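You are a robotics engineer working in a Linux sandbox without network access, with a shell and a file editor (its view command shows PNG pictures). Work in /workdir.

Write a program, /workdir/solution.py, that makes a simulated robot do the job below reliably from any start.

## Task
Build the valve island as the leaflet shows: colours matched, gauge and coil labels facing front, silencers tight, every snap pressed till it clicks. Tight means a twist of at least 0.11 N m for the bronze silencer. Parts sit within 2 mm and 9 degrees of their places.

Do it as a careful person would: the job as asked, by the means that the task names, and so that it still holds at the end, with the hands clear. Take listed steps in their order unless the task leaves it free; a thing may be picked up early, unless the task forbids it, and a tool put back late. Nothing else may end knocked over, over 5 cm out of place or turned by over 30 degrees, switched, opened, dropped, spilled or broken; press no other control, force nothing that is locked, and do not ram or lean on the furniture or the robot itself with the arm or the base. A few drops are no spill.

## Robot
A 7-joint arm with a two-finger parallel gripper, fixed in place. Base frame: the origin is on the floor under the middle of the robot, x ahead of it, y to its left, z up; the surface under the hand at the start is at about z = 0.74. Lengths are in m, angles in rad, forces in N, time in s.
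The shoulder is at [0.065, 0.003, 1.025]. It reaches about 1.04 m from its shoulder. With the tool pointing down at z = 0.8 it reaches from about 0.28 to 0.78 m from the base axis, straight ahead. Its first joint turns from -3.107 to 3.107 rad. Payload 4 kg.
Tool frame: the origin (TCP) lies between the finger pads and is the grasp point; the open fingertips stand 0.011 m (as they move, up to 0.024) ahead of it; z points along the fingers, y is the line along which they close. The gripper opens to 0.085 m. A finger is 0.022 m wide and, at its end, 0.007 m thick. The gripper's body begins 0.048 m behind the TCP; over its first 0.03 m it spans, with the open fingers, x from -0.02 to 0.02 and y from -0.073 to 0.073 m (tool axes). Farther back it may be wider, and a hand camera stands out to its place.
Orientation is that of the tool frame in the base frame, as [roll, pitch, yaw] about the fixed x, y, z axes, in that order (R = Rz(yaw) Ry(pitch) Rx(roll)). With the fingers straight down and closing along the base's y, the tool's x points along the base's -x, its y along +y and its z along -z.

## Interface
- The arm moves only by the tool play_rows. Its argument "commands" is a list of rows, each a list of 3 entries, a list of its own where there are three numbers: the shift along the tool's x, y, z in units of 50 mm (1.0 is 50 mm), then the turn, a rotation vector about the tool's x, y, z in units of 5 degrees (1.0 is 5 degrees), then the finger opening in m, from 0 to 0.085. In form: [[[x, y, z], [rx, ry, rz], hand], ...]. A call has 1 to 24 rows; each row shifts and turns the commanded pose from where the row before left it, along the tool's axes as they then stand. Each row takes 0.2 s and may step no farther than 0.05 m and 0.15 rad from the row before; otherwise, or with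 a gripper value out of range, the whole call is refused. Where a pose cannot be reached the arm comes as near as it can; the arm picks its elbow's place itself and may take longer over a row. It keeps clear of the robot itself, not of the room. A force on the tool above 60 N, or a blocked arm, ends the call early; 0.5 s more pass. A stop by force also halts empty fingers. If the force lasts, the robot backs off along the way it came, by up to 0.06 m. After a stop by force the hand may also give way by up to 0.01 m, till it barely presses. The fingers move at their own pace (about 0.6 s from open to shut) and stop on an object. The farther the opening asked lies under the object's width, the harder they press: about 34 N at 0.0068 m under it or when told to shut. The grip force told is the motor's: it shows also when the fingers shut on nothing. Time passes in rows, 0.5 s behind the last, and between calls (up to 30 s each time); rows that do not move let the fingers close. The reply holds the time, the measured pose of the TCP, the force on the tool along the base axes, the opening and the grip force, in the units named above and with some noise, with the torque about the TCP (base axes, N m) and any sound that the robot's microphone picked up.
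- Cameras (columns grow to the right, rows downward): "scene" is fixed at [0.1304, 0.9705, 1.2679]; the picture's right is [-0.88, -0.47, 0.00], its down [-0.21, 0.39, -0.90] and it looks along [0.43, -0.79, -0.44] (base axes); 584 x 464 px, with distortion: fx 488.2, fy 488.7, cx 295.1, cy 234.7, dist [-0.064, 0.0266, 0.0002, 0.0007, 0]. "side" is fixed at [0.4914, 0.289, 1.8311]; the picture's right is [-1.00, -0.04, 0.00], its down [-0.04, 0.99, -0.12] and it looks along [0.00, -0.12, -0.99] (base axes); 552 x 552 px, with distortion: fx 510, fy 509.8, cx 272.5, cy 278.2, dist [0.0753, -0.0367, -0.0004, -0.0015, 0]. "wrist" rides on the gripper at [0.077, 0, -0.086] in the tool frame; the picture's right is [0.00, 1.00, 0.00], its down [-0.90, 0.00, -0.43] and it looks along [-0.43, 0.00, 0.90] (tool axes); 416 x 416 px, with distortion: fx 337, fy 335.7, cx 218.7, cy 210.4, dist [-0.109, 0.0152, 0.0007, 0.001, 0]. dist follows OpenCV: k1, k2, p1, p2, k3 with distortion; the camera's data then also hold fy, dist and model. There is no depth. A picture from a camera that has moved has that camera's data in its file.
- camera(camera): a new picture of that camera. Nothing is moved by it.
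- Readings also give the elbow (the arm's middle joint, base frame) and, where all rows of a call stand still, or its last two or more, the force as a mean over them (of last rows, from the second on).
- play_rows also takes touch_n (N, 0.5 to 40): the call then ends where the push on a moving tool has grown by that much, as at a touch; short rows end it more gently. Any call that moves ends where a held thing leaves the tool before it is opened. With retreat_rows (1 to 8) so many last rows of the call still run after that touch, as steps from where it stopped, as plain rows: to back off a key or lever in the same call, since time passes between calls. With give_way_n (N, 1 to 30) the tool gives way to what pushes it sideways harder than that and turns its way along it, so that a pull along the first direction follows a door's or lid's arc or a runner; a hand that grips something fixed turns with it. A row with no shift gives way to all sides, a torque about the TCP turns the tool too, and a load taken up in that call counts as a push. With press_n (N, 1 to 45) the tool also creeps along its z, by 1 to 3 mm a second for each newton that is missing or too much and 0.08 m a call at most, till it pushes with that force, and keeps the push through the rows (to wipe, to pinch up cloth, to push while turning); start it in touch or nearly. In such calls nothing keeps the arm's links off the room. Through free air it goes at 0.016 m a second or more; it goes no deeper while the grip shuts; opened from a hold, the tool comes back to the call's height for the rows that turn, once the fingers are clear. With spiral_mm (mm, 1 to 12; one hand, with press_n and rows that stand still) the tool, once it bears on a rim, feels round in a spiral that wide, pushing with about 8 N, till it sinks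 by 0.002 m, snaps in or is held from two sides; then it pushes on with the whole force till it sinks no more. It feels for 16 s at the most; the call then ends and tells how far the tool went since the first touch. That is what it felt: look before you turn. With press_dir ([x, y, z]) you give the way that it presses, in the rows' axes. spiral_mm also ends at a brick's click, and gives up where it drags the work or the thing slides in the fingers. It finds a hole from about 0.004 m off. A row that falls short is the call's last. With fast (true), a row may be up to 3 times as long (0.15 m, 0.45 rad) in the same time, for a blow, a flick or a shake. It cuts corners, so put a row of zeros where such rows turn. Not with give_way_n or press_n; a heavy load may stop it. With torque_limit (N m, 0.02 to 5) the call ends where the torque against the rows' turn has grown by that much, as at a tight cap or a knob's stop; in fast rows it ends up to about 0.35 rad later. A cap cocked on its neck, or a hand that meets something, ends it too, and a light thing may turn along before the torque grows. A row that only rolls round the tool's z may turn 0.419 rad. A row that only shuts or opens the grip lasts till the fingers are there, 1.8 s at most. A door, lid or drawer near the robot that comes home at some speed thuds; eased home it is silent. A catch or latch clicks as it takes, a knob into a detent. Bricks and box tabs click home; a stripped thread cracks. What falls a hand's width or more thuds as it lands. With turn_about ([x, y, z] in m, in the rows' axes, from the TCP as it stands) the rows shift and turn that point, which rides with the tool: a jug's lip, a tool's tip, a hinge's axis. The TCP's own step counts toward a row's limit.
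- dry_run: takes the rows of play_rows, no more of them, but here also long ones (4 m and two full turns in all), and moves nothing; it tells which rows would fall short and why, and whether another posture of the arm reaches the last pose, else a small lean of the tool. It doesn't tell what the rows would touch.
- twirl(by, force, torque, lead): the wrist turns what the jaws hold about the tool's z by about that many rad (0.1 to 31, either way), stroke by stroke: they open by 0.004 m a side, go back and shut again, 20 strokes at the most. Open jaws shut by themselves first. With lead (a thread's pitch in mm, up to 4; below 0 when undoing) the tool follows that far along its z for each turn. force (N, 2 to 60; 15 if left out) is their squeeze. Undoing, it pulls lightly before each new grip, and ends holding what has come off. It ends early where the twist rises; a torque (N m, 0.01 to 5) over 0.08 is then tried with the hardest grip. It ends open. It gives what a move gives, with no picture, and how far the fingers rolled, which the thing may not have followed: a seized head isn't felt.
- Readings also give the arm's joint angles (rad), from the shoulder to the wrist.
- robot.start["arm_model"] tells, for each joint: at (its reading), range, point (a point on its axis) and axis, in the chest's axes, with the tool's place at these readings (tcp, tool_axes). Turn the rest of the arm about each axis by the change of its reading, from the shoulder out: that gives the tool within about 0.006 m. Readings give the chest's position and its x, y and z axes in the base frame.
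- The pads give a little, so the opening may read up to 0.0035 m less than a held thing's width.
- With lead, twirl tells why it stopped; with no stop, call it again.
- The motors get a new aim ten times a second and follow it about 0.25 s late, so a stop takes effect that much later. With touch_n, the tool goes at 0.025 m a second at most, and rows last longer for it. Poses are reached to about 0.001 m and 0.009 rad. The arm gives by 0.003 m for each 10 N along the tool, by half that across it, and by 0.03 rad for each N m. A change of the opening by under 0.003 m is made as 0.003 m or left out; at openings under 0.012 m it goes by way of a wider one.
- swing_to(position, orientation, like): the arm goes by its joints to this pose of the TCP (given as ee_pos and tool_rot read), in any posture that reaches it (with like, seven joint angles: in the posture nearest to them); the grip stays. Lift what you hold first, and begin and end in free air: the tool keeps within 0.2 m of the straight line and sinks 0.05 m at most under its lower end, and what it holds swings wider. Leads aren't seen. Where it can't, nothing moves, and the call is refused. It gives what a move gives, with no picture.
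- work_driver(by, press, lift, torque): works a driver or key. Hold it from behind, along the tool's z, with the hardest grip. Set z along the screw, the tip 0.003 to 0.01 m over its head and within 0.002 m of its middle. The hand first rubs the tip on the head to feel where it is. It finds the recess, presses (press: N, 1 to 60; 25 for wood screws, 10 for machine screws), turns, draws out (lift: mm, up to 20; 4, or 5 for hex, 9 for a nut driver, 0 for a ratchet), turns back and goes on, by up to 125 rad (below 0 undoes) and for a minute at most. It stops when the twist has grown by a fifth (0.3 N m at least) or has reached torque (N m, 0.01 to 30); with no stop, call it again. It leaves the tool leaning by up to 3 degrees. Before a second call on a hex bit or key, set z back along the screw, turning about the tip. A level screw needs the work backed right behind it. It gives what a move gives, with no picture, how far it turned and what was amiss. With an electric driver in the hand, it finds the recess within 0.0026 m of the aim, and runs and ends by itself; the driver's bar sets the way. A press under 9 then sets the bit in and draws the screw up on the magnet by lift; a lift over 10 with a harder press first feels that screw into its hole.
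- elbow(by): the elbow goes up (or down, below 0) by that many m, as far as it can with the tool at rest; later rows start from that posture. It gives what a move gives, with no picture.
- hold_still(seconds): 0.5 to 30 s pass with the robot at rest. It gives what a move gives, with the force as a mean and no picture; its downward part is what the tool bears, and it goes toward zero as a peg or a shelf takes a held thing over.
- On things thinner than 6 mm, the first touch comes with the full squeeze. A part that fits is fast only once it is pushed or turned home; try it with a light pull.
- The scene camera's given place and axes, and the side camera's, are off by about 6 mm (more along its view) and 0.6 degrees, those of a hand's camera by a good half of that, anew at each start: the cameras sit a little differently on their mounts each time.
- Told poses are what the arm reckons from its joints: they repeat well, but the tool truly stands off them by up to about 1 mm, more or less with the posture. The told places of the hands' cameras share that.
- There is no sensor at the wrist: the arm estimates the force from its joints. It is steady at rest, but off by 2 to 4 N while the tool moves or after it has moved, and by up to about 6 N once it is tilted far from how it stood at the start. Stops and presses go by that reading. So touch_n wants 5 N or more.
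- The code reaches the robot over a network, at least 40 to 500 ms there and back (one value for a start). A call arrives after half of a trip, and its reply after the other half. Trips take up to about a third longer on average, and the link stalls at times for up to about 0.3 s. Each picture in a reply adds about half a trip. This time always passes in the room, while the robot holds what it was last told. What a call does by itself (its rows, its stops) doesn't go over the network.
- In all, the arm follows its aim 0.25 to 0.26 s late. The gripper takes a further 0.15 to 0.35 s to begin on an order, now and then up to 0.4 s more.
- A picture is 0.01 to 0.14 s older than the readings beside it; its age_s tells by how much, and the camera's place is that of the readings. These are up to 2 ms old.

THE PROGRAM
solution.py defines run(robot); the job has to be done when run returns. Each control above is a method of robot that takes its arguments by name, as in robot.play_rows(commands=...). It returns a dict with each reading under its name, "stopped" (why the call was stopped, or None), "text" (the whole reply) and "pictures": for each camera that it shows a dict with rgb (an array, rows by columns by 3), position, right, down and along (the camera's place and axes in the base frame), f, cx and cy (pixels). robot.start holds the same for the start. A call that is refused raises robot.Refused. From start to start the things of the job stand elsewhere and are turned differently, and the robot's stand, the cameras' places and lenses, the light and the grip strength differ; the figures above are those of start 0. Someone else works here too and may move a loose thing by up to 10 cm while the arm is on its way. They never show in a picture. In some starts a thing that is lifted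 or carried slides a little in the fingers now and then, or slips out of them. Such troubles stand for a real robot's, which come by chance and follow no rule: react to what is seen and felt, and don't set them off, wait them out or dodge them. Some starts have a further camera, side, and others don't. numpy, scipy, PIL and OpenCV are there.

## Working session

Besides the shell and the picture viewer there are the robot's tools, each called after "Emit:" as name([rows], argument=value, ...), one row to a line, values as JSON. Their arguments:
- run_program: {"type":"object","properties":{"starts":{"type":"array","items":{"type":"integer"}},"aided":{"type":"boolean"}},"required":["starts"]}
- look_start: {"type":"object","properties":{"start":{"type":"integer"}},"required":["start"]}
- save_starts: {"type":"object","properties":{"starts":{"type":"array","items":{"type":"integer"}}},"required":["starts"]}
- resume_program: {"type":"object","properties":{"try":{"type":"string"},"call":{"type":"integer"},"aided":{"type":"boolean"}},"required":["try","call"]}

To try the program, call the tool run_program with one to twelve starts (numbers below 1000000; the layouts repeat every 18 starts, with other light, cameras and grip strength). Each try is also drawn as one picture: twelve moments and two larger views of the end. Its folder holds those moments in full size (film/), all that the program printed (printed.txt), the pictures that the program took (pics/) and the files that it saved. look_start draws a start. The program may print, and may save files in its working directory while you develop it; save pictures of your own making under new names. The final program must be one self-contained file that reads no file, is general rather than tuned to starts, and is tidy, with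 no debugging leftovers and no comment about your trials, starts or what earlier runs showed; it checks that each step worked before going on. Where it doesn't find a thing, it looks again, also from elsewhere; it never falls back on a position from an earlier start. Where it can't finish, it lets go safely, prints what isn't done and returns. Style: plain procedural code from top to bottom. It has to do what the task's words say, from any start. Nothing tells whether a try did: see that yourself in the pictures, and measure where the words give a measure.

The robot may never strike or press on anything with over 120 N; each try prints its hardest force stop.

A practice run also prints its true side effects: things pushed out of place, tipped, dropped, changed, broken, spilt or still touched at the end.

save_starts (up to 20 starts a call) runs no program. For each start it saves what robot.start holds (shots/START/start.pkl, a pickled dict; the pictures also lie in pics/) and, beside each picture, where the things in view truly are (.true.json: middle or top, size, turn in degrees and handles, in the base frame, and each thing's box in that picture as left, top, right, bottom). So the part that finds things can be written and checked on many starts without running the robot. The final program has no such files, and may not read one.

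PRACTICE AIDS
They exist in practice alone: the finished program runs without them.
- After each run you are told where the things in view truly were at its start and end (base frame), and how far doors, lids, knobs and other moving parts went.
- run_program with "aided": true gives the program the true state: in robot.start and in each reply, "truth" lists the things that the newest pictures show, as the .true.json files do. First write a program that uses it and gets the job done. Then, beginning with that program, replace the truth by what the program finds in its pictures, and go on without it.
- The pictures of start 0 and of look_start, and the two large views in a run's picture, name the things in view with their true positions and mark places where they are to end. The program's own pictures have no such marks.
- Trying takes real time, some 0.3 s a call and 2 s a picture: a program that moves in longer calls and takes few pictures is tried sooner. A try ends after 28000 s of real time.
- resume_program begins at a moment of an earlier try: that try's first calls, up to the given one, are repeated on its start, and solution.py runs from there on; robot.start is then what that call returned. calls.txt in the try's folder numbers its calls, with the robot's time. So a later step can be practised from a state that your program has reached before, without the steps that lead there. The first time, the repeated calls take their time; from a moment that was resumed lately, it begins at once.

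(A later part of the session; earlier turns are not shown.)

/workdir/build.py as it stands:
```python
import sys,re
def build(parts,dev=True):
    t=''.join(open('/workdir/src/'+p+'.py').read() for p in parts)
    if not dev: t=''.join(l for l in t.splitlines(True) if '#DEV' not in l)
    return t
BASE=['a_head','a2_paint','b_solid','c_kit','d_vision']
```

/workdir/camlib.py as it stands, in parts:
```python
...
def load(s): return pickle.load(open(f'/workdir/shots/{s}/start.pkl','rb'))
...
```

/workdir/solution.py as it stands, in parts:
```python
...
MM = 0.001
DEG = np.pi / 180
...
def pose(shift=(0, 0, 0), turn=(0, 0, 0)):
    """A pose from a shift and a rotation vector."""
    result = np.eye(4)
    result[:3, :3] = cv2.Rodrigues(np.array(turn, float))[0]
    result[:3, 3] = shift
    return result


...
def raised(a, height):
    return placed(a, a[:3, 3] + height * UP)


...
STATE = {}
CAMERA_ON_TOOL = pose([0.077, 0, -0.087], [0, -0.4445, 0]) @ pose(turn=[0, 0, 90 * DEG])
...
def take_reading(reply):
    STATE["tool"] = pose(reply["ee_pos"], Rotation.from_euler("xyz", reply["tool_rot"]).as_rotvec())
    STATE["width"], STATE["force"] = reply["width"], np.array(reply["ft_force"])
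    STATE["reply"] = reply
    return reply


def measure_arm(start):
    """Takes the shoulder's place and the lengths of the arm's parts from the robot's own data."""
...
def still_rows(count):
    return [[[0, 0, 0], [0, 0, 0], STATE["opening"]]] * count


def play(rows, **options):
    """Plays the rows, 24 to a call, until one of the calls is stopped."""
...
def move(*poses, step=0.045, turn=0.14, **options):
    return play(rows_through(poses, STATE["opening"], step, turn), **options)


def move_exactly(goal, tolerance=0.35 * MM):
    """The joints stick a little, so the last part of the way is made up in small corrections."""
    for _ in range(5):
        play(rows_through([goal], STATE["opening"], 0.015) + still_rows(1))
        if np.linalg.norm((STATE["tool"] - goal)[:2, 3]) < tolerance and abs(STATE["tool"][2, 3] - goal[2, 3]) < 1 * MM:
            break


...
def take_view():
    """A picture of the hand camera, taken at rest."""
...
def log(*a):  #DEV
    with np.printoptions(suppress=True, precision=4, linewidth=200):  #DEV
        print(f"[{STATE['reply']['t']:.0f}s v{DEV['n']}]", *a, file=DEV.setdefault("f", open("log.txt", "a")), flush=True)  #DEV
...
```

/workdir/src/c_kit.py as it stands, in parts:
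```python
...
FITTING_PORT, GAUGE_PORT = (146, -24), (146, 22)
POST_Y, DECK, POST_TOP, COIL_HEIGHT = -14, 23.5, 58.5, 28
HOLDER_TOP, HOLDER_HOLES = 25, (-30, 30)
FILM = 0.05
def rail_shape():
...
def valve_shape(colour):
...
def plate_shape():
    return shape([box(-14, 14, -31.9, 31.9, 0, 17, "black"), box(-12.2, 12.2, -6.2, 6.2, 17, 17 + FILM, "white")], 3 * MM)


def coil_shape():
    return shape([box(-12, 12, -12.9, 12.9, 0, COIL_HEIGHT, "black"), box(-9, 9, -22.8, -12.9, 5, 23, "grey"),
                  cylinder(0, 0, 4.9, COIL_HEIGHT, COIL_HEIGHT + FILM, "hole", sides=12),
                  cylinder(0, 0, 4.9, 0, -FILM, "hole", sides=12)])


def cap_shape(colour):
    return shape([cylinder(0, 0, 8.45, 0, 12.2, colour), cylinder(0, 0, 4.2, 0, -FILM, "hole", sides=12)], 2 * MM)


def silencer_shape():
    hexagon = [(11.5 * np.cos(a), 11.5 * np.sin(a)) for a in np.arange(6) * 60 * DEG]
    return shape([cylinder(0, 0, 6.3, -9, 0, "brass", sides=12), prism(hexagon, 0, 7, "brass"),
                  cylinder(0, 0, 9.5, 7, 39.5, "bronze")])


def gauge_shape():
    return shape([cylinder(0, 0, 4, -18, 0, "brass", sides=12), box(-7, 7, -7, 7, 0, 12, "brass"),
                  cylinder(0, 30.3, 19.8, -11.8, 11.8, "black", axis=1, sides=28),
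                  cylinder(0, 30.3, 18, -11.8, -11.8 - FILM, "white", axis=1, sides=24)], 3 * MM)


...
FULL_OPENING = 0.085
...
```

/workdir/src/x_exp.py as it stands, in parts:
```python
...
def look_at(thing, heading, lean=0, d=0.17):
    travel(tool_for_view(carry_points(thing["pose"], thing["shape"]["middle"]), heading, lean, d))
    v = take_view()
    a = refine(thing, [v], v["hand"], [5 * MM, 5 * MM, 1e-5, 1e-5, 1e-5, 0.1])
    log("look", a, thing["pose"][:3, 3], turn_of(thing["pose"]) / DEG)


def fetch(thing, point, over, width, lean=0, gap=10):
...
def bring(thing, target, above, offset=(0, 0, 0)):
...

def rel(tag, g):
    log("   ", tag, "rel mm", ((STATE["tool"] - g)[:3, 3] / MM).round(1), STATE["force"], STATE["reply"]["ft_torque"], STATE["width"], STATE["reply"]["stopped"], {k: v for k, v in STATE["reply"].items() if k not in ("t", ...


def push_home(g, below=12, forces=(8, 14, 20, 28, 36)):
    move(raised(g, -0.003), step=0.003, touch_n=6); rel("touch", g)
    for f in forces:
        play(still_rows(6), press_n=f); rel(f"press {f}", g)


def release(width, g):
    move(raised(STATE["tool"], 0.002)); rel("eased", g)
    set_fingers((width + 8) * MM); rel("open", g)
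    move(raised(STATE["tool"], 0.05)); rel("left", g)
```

View /workdir/v/a.png

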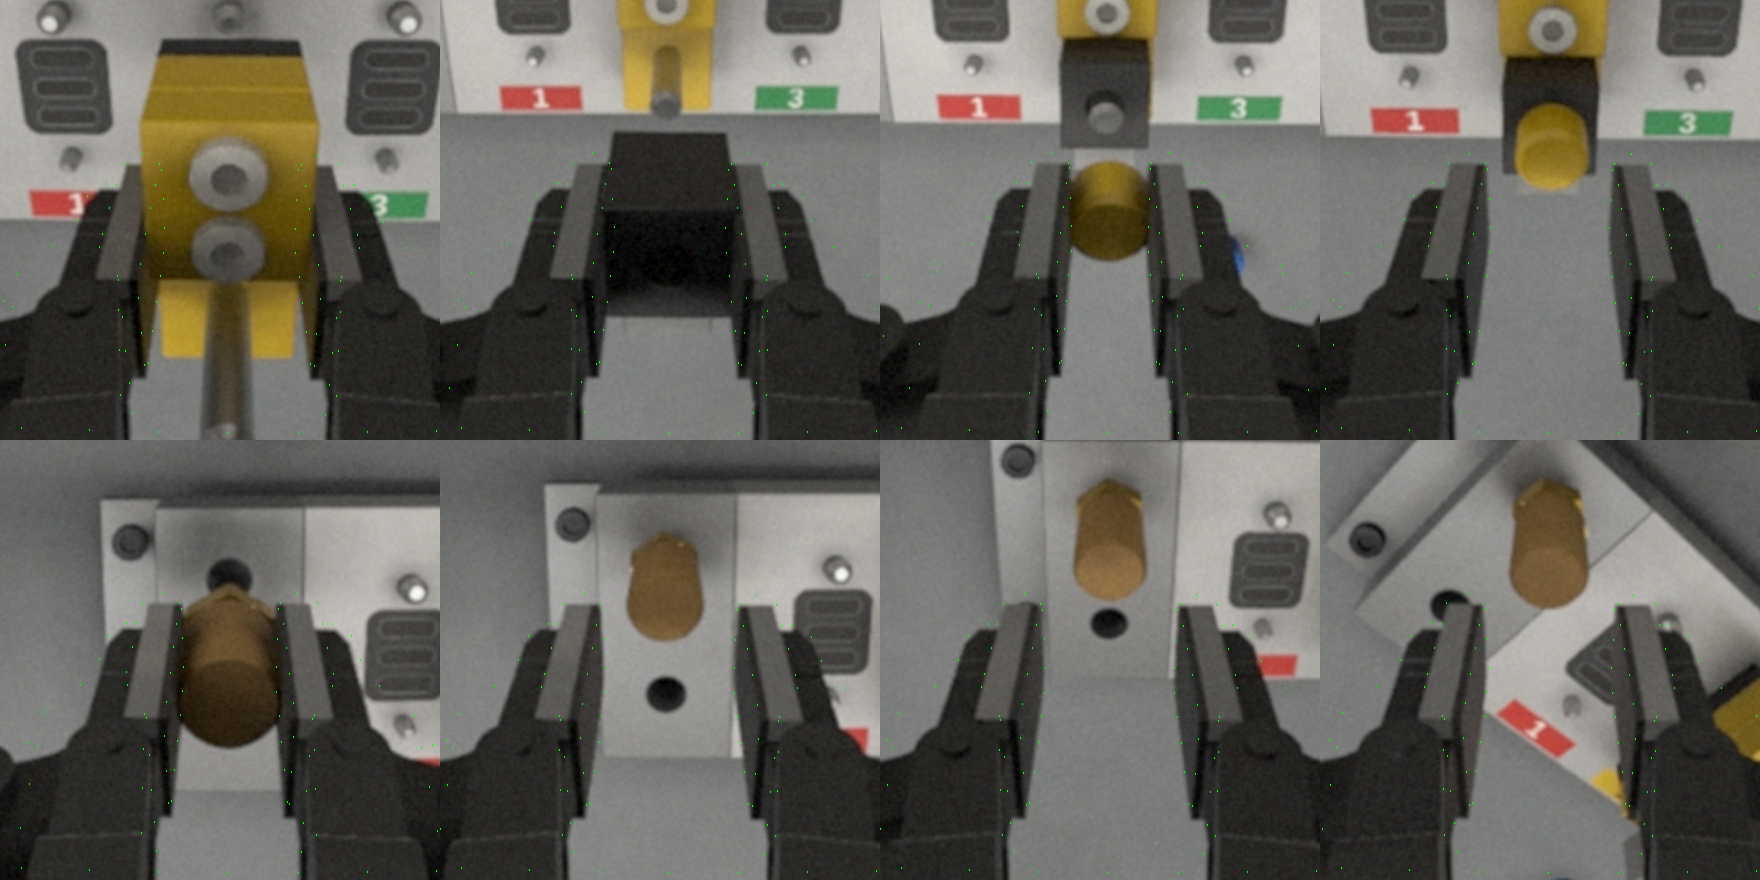

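```bash
cd /workdir; grep -n camera runs/007_start9/calls.txt | head -6
sed -i 's/POST_Y, DECK, POST_TOP, COIL_HEIGHT = -14, 23.5, 58.5, 28/POST_Y, DECK, POST_TOP, COIL_HEIGHT = -14, 24, 59, 28/; s/HOLDER_TOP, HOLDER_HOLES = 25/HOLDER_TOP, HOLDER_HOLES = 24/; s/cylinder(0, 0, 6.3, -9, 0, "brass", sides=12)/cylinder(0, 0, 6.3, -8, 0, "brass", sides=12)/; s/cylinder(0, 0, 9.5, 7, 39.5, "bronze")/cylinder(0, 0, 10, 7, 40.5, "bronze")/; s/cylinder(0, 0, 4, -18, 0, "brass"/cylinder(0, 0, 4, -17, 0, "brass"/; s/cylinder(0, 30.3,/cylinder(0, 31,/g' src/c_kit.py
python3 - <<'E'
t=open('/workdir/src/x_exp.py').read()
i=t.index('def rel(');j=t.index('def push_home')
t=t[:i]+'''def rel(tag, g):
    r = STATE["reply"]
    log("   ", tag, ((STATE["tool"] - g)[:3, 3] / MM).round(1), STATE["force"], STATE["width"], (r["stopped"] or "")[:70], {k: v for k, v in r.items() if not k.startswith("stopped") and k not in ("t", "mean force", "ee_pos", "tool_rot", "ft_force", "ft_torque", "width", "finger_force", "joint angles", "elbow", "chest position", "chest axes", "text", "pictures", "truth", "joints allow a turn about the tool's z of")} or "")


def probe(g, above, offs, f=6):
    for o in offs:
        h = pose(np.array([*o, 0]) * MM) @ g
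        move(raised(STATE["tool"], above - (STATE["tool"] - g)[2, 3])); move_exactly(raised(h, above))
        move(raised(h, -0.002), step=0.003, touch_n=f); rel(f"probe {o}", g)


'''+t[j:]
open('/workdir/src/x_exp.py','w').write(t)
E
cat > src/x_run.py <<'E'
def run(robot):
    STATE.update(robot=robot, opening=FULL_OPENING, camera=CAMERA_ON_TOOL, things={})
    measure_arm(pickle.load(open("/workdir/shots/9/start.pkl", "rb")))
    take_reading(robot.hold_still(seconds=0.5))
    Z = lambda s, x, y, yaw, z=0.74: {"shape": s, "pose": pose([x, y, z], [0, 0, yaw * DEG])}
    rail = STATE["things"]["rail"] = Z(rail_shape(), 0.585, 0.15, -90)
    STATE["camera"], _ = pickle.load(open("/workdir/runs/007_start9/cal.pkl", "rb"))
    at = lambda x, y, z: rail["pose"] @ pose(np.array([x, y, z]) * MM)
    offs = [(1, 0), (-1.5, 0), (2, 0), (0, 2), (-2.5, 0), (3, 0), (0, -3), (4, 0)]
    v = Z(valve_shape("blue"), 0.592, -0.197, -107)
    look_at(v, 0, 0, 0.2); fetch(v, [0, 0, 16], 11, 28)
    g = bring(v, at(92, 0, 30), 0.012); probe(g, 0.012, offs)
    play(still_rows(6), press_n=28, spiral_mm=5); rel("spiral", g); log(STATE["reply"]["text"]); release(28, g)
    c = Z(coil_shape(), 0.483, -0.15, -76); c["pose"] = c["pose"] @ pose([0, 0.005, 0])
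    look_at(c, 0); fetch(c, [0, 0, 16], 8, 24)
    g = bring(c, at(92, -14, 54), 0.04); probe(g, 0.038, offs)
    play(still_rows(6), press_n=10, spiral_mm=5); rel("spiral", g); release(24, g)
    c = Z(cap_shape("blue"), 0.46, 0.146, -90)
    look_at(c, 0); fetch(c, [0, 0, 6], 3.5, 17)
    g = bring(c, at(92, -14, 82), 0.012); probe(g, 0.012, offs, 5)
    play(still_rows(6), press_n=18, spiral_mm=5); rel("spiral", g); release(17, g)
    c = Z(plate_shape(), 0.338, -0.01, -162)
    look_at(c, -70 * DEG); fetch(c, [0, 0, 9], 6, 28)
    g = bring(c, at(46, 0, 30), 0.012); push_home(g, forces=(8, 14, 18, 22, 26)); release(28, g)
    c = Z(gauge_shape(), 0.715, -0.08, -90, 0.764)
    look_at(c, 0, 10 * DEG, 0.2); fetch(c, [0, 0, 31], 10, 40)
    g = bring(c, at(146, 22, 30), 0.022); probe(g, 0.021, offs, 5)
    play(still_rows(6), press_n=6, spiral_mm=5); rel("spiral", g); push_home(g, forces=(8, 12, 16, 20, 24, 28)); release(40, g)
    s = Z(silencer_shape(), 0.715, 0.32, -90, 0.764)
    look_at(s, 0, 20 * DEG, 0.2); fetch(s, [0, 0, 25], 10, 19, 15 * DEG)
    g = bring(s, at(-146, 24, 30), 0.014); probe(g, 0.012, offs + [(0, 0)]); release(20, g)
    take_view()
E
python3 -c "
from build import *
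open('solution.py','w').write(build(BASE+['e_arm','dev','x_exp','x_run']))"
```

```text
4:4 12.8 s camera
7:7 17.5 s camera
10:10 20.9 s camera
13:13 24.3 s camera
16:16 29.0 s camera
19:19 34.3 s camera
```

Emit:
resume_program(try="runs/007_start9", call=1)

```text
start 9: the program ran to its end; ended at 458 s after 341 calls; force stops 0; side effects: none; picture: runs/008_start9/film.png
truly, at the start (base frame, m): black solenoid coil middle [0.417, 0.407, 0.754], turned -114.0 degrees; black solenoid coil middle [0.488, 0.326, 0.754], turned -96.0 degrees; black solenoid coil middle [0.541, -0.088, 0.754], turned -88.0 degrees; black solenoid coil middle [0.483, -0.15, 0.754], turned -76.0 degrees; red clamp valve middle [0.59, 0.438, 0.769], turned -84.0 degrees; red coil cap middle [0.748, 0.209, 0.747], turned -34.0 degrees; yellow clamp valve middle [0.588, 0.386, 0.769], turned -80.0 degrees; yellow coil cap middle [0.35, 0.32, 0.747], turned 32.0 degrees; green clamp valve middle [0.617, -0.085, 0.769], turned -101.0 degrees; green coil cap middle [0.662, 0.286, 0.747], turned 120.0 degrees; blue clamp valve middle [0.592, -0.197, 0.769], turned -107.0 degrees; blue coil cap middle [0.46, 0.146, 0.747], turned -71.0 degrees; black blanking plate middle [0.338, -0.01, 0.748], turned -162.0 degrees; bronze silencer middle [0.715, 0.38, 0.78], turned -90.0 degrees; bronze silencer middle [0.715, 0.32, 0.78], turned -90.0 degrees; pressure gauge middle [0.715, -0.08, 0.781], turned -90.0 degrees
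truly, at the end (base frame, m): black solenoid coil middle [0.417, 0.407, 0.754], turned -114.0 degrees; black solenoid coil middle [0.488, 0.326, 0.754], turned -96.0 degrees; black solenoid coil middle [0.541, -0.088, 0.754], turned -88.0 degrees; black solenoid coil middle [0.566, 0.059, 0.809], turned -91.0 degrees; red clamp valve middle [0.59, 0.438, 0.769], turned -84.0 degrees; red coil cap middle [0.748, 0.209, 0.747], turned -34.0 degrees; yellow clamp valve middle [0.588, 0.386, 0.769], turned -80.0 degrees; yellow coil cap middle [0.35, 0.32, 0.747], turned 32.0 degrees; green clamp valve middle [0.617, -0.085, 0.769], turned -101.0 degrees; green coil cap middle [0.662, 0.286, 0.747], turned 120.0 degrees; blue clamp valve middle [0.585, 0.058, 0.801], turned -90.0 degrees; blue coil cap middle [0.571, 0.058, 0.83], turned -76.0 degrees; black blanking plate middle [0.589, 0.111, 0.785], turned -89.0 degrees; bronze silencer middle [0.715, 0.38, 0.78], turned -90.0 degrees; bronze silencer middle [0.609, 0.296, 0.792], turned -93.0 degrees; pressure gauge middle [0.607, 0.004, 0.787], turned -90.0 degrees
```

```bash
cd /workdir; cat $(ls -d runs/* | tail -1)/log.txt | sed 's/stopped in row \([0-9]*\): the force on the tool changed by.*/touch \1/' | grep -v -E ' (down|up|eased|open|left) ' | cut -c1-250
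```

```text
[14s v1] look 0.7137015422844364 [ 0.5917 -0.1966  0.74  ] [   0.       -0.     -106.3742]
[23s v1] shut [0.5912, -0.1967, 0.769] F [0.1, 2.0, 0.4] T [-0.25, -0.01, -0.03] w 0.0279 30.8 {'mean force': [0.23, 1.83, 0.44]}
[28s v2] in hand 0.800292564995576 [-0.      0.      0.0001] [ 0.0134 -0.2893  0.1039] rail 0.8019430889612498 [0.0003 0.0005 0.    ]
[42s v2]     probe (1, 0) [0.2 0.2 1.4] [ 1.6  0.9 -0.6] 0.0279 touch 5
[50s v2]     probe (-1.5, 0) [-0.7  0.1  1.3] [1.  0.2 1.4] 0.0279 touch 5
[55s v2]     probe (2, 0) [1.  0.1 6.6] [-3.  -1.7 -0.3] 0.0279 touch 4
[59s v2]     probe (0, 2) [0.  0.9 5.8] [ 2.5 -1.2  0.8] 0.0279 touch 5
[63s v2]     probe (-2.5, 0) [-2.  -0.3  8. ] [1.9 1.6 0.6] 0.0279 touch 5
[67s v2]     probe (3, 0) [ 3.4 -0.2  8.2] [ 0.5  1.  -0.6] 0.0279 touch 4
[74s v2]     probe (0, -3) [-0.1 -3.2  8.4] [-0.2  1.2 -1.7] 0.0279 touch 4
[79s v2]     probe (4, 0) [ 4.  -0.1  8.1] [0.7 0.5 2.4] 0.0279 touch 4
[85s v2]     spiral [-0.3  0.1 -0.1] [ 0.3 -0.9 -0.4] 0.0279 stopped in row 6: it sank and bears again, or is held from two sides;  {'the tool went since the first touch': [-0.0045, 0.0004, -0.008], 'heard': 'snap'}
[85s v2] t: 85.1
ee_pos: [0.5844, 0.0579, 0.7988]
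tool_rot: [3.136, 0.002, 0.003]
ft_force: [0.3, -0.9, -0.4]
mean force: [-0.05, -0.37, 8.14]
ft_torque: [-0.11, 0.06, 0.1]
width: 0.0279
finger_force: 31.5
joint angles: [0.145, 0.785, 0.056, 1.534, -0.047, 0.826, -0.07]
elbow: [0.3549, 0.038, 1.3219]
joints allow a turn about the tool's z of: [3.665, -3.84]
the tool went since the first touch: [-0.0045, 0.0004, -0.008]
chest position: [-0.0001, 0.0002, 1.0251]
chest axes: [[1.0, 0.0, 0.0], [0.0, 1.0, 0.0], [0.0, 0.0, 1.0]]
heard: snap
stopped in row 6: it sank and bears again, or is held from two sides; the commanded pose is now the measured one
[93s v3] look 0.7609861465347474 [ 0.4881 -0.149   0.74  ] [  0.       0.     -75.8134]
[100s v3] shut [0.4885, -0.1488, 0.7728] F [2.6, 0.5, 0.5] T [0.01, 0.21, 0.02] w 0.024 30.1 {'mean force': [2.54, 0.49, 0.41]}
[105s v4] in hand 0.6037878163496584 [-0.0009  0.0003 -0.0004] [0.0381 0.4558 0.1533] rail 0.8008188059762286 [0.0004 0.0004 0.    ]
[115s v4]     probe (1, 0) [ 1.5 -0.2 34.6] [1.2 2.5 0.4] 0.024 touch 4
[123s v4]     probe (-1.5, 0) [-0.9 -0.3 -0.5] [2.5 2.  3.1] 0.024  
[129s v4]     probe (2, 0) [ 2.3 -0.1 34.6] [1.1 0.2 0.8] 0.024 touch 4
[137s v4]     probe (0, 2) [-0.2  0.9 33.3] [0.2 1.  1.3] 0.024 touch 4
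[144s v4]     probe (-2.5, 0) [-3.  -0.6 34.6] [0.  2.  0.3] 0.024 touch 3
[148s v4]     probe (3, 0) [ 3.6  0.5 34.8] [ 0.6  0.8 -0.2] 0.024 touch 4
[151s v4]     probe (0, -3) [-0.4 -3.5 34.7] [0.7 1.5 0.8] 0.024 touch 4
[155s v4]     probe (4, 0) [ 4.1  0.  34.8] [-0.7  1.9  0.7] 0.024 touch 4
[162s v4]     spiral [-0.7  0.7 -0.3] [ 0.3 -0.7  1.2] 0.024 stopped in row 6: it sank and bears again, or is held from two sides;  {'the tool went since the first touch': [-0.0048, 0.0006, -0.035]}
[169s v5] look 0.7921012078668819 [0.46   0.1461 0.74  ] [ -0.      0.    -90.199]
[176s v5] shut [0.4598, 0.146, 0.7671] F [1.7, 0.6, -1.2] T [0.07, 0.27, 0.01] w 0.0167 31.0 {'mean force': [1.77, 0.62, -1.23]}
[180s v6] in hand 0.378532434668735 [-0.0005  0.0002 -0.    ] [0.0315 1.7446 0.0061] rail 0.7712035788079569 [0.0006 0.0006 0.    ]
[190s v6]     probe (1, 0) [0.4 0.5 5.8] [-1.4  1.4  0.5] 0.0167 touch 5
[197s v6]     probe (-1.5, 0) [-0.5  0.3  1.8] [ 3.9 -0.2  0.1] 0.0167 touch 5
[201s v6]     probe (2, 0) [ 1.7 -0.1  7.3] [-0.5  1.1  0.7] 0.0167 touch 4
[205s v6]     probe (0, 2) [0.1 2.2 7. ] [1.5 0.2 2.3] 0.0167 touch 4
[208s v6]     probe (-2.5, 0) [-0.8 -0.   1.9] [2.7 2.  1.8] 0.0167 touch 5
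[215s v6]     probe (3, 0) [ 3.  -0.1  7.3] [-1.7 -0.8  0.5] 0.0167 touch 4
[223s v6]     probe (0, -3) [ 0.2 -2.9  7.3] [1.1 2.6 1. ] 0.0167 touch 5
[231s v6]     probe (4, 0) [4.  0.1 7.2] [0.9 1.1 1.1] 0.0167 touch 4
[237s v6]     spiral [0.1 0.4 0.3] [2.7 0.8 0.4] 0.0167 stopped in row 6: it sank and bears again, or is held from two sides;  {'the tool went since the first touch': [-0.0046, 0.0003, -0.0067], 'heard': 'snap'}
[246s v7] look 1.0 [ 0.338  -0.0099  0.74  ] [   0.       -0.     -162.3464]
[253s v7] shut [0.3376, -0.0103, 0.7667] F [0.8, 0.1, -0.2] T [-0.09, 0.17, 0.04] w 0.0279 31.4 {'mean force': [0.74, 0.13, -0.16]}
[260s v8] in hand 0.8674760983274107 [-0.0003 -0.0002 -0.0004] [-0.064 -0.292 -0.179] rail 0.644013042230279 [0.0002 0.0004 0.    ]
[267s v8]     touch [ 0.7  1.7 17.3] [-1.3  2.5  4.1] 0.0279 touch 3
[269s v8]     press 8 [ 0.9  1.7 17. ] [-2.   1.7  8.2] 0.0279  
[271s v8]     press 14 [ 1.1  1.1 16.8] [-4.   1.5 13.6] 0.0279  
[272s v8]     press 18 [ 1.3  1.1 16.5] [-5.1  1.3 17. ] 0.0279  
[274s v8]     press 22 [ 1.6  1.  16.3] [-6.4  1.  21.5] 0.0279  
[276s v8]     press 26 [ 2.6  1.4 15.3] [-4.7  2.6 24.8] 0.0279  
[284s v9] look 0.822752385262891 [ 0.7152 -0.08    0.764 ] [ -0.       0.     -89.8455]
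[290s v9] shut [0.7152, -0.0801, 0.8077] F [0.7, 0.4, 0.1] T [-0.25, 0.19, 0.05] w 0.04 30.9 {'mean force': [0.75, 0.26, 0.05]}
[295s v10] in hand 0.8202369771503215 [-0.0007  0.0001 -0.0004] [ 0.0101  0.791  -0.0675] rail 0.5748211880686082 [0.0002 0.0006 0.    ]
[310s v10]     probe (1, 0) [ 0.9  0.2 16.6] [1.6 0.5 0. ] 0.0396 touch 4
[319s v10]     probe (-1.5, 0) [-1.2 -0.1  0.8] [0.1 1.4 0. ] 0.0396 touch 8
[324s v10]     probe (2, 0) [ 1.9  0.3 16.4] [0.6 1.2 1.5] 0.0396 touch 4
[331s v10]     probe (0, 2) [-0.1  1.9 16.4] [0.9 2.2 0.2] 0.0396 touch 4
[339s v10]     probe (-2.5, 0) [-1.7  0.1  9.5] [2.8 1.2 0.3] 0.0396 touch 6
[347s v10]     probe (3, 0) [ 3.2 -0.4 16.5] [0.  1.7 0.4] 0.0396 touch 4
[353s v10]     probe (0, -3) [ 0.1 -3.  16.7] [0.7 1.6 0. ] 0.0396 touch 4
[357s v10]     probe (4, 0) [ 4.3 -0.9 16.5] [0.5 1.  0.8] 0.0396 touch 4
[367s v10]     spiral [-0.4  0.7  0.8] [0.7 0.1 1.5] 0.0396 stopped in row 6: it sank and bears again, or is held from two sides;  {'the tool went since the first touch': [-0.0046, 0.0017, -0.0157]}
[369s v10]     touch [-0.8  0.3  0.7] [ 0.5  1.5 -0.1] 0.0396 touch 2
[371s v10]     press 8 [-0.4  0.4  0.5] [-1.8  0.8  6.8] 0.0396  
[372s v10]     press 12 [-0.4  0.4  0.4] [-3.5  0.8 11.6] 0.0396  
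[374s v10]     press 16 [-0.   0.3  0.3] [-4.6  0.7 15.1] 0.0396  
[376s v10]     press 20 [0.2 0.3 0.1] [-6.1  0.7 18.3] 0.0396  
[378s v10]     press 24 [-0.6  0.3 -0.6] [-8.8  0.4 23.2] 0.0396  {'heard': 'snap'}
[380s v10]     press 28 [-0.6  0.3 -0.6] [-10.5   0.5  27.7] 0.0396  
[388s v11] look 0.2714719005724284 [0.7143 0.3212 0.764 ] [  0.       0.     -91.8071]
[396s v11] shut [0.7105, 0.3209, 0.8034] F [1.0, 2.9, -0.7] T [-0.54, 0.24, 0.07] w 0.02 31.0 {'mean force': [0.69, 2.58, -0.61]}
[400s v12] in hand 0.39620928962001634 [ 0.0011 -0.0002 -0.0005] [ 0.0827  1.0081 -0.0471] rail 0.8360862548010771 [ 0.0001 -0.0001  0.    ]
[413s v12]     probe (1, 0) [0.3 0.3 4.9] [ 0.4  1.9 -0.6] 0.02 touch 5
[419s v12]     probe (-1.5, 0) [-2.  -0.3  7.7] [-1.7 -0.5  1. ] 0.02 touch 4
[423s v12]     probe (2, 0) [0.8 0.2 5.3] [ 0.9  2.6 -0.1] 0.02 touch 4
[431s v12]     probe (0, 2) [0.8 0.5 5.5] [1.2 0.4 0.3] 0.02 touch 4
[437s v12]     probe (-2.5, 0) [-2.5  0.2  8. ] [ 0.3  0.9 -1.1] 0.02 touch 5
[440s v12]     probe (3, 0) [ 2.9 -0.   8.1] [0.  2.5 1.6] 0.02 touch 4
[444s v12]     probe (0, -3) [ 0.8 -2.7  7.9] [0.1 0.5 0.1] 0.02 touch 4
[448s v12]     probe (4, 0) [4.5 0.2 7.9] [1.3 1.5 0. ] 0.02 touch 4
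[452s v12]     probe (0, 0) [0.6 0.4 5.7] [ 1.2  0.9 -0.4] 0.02 touch 5
```

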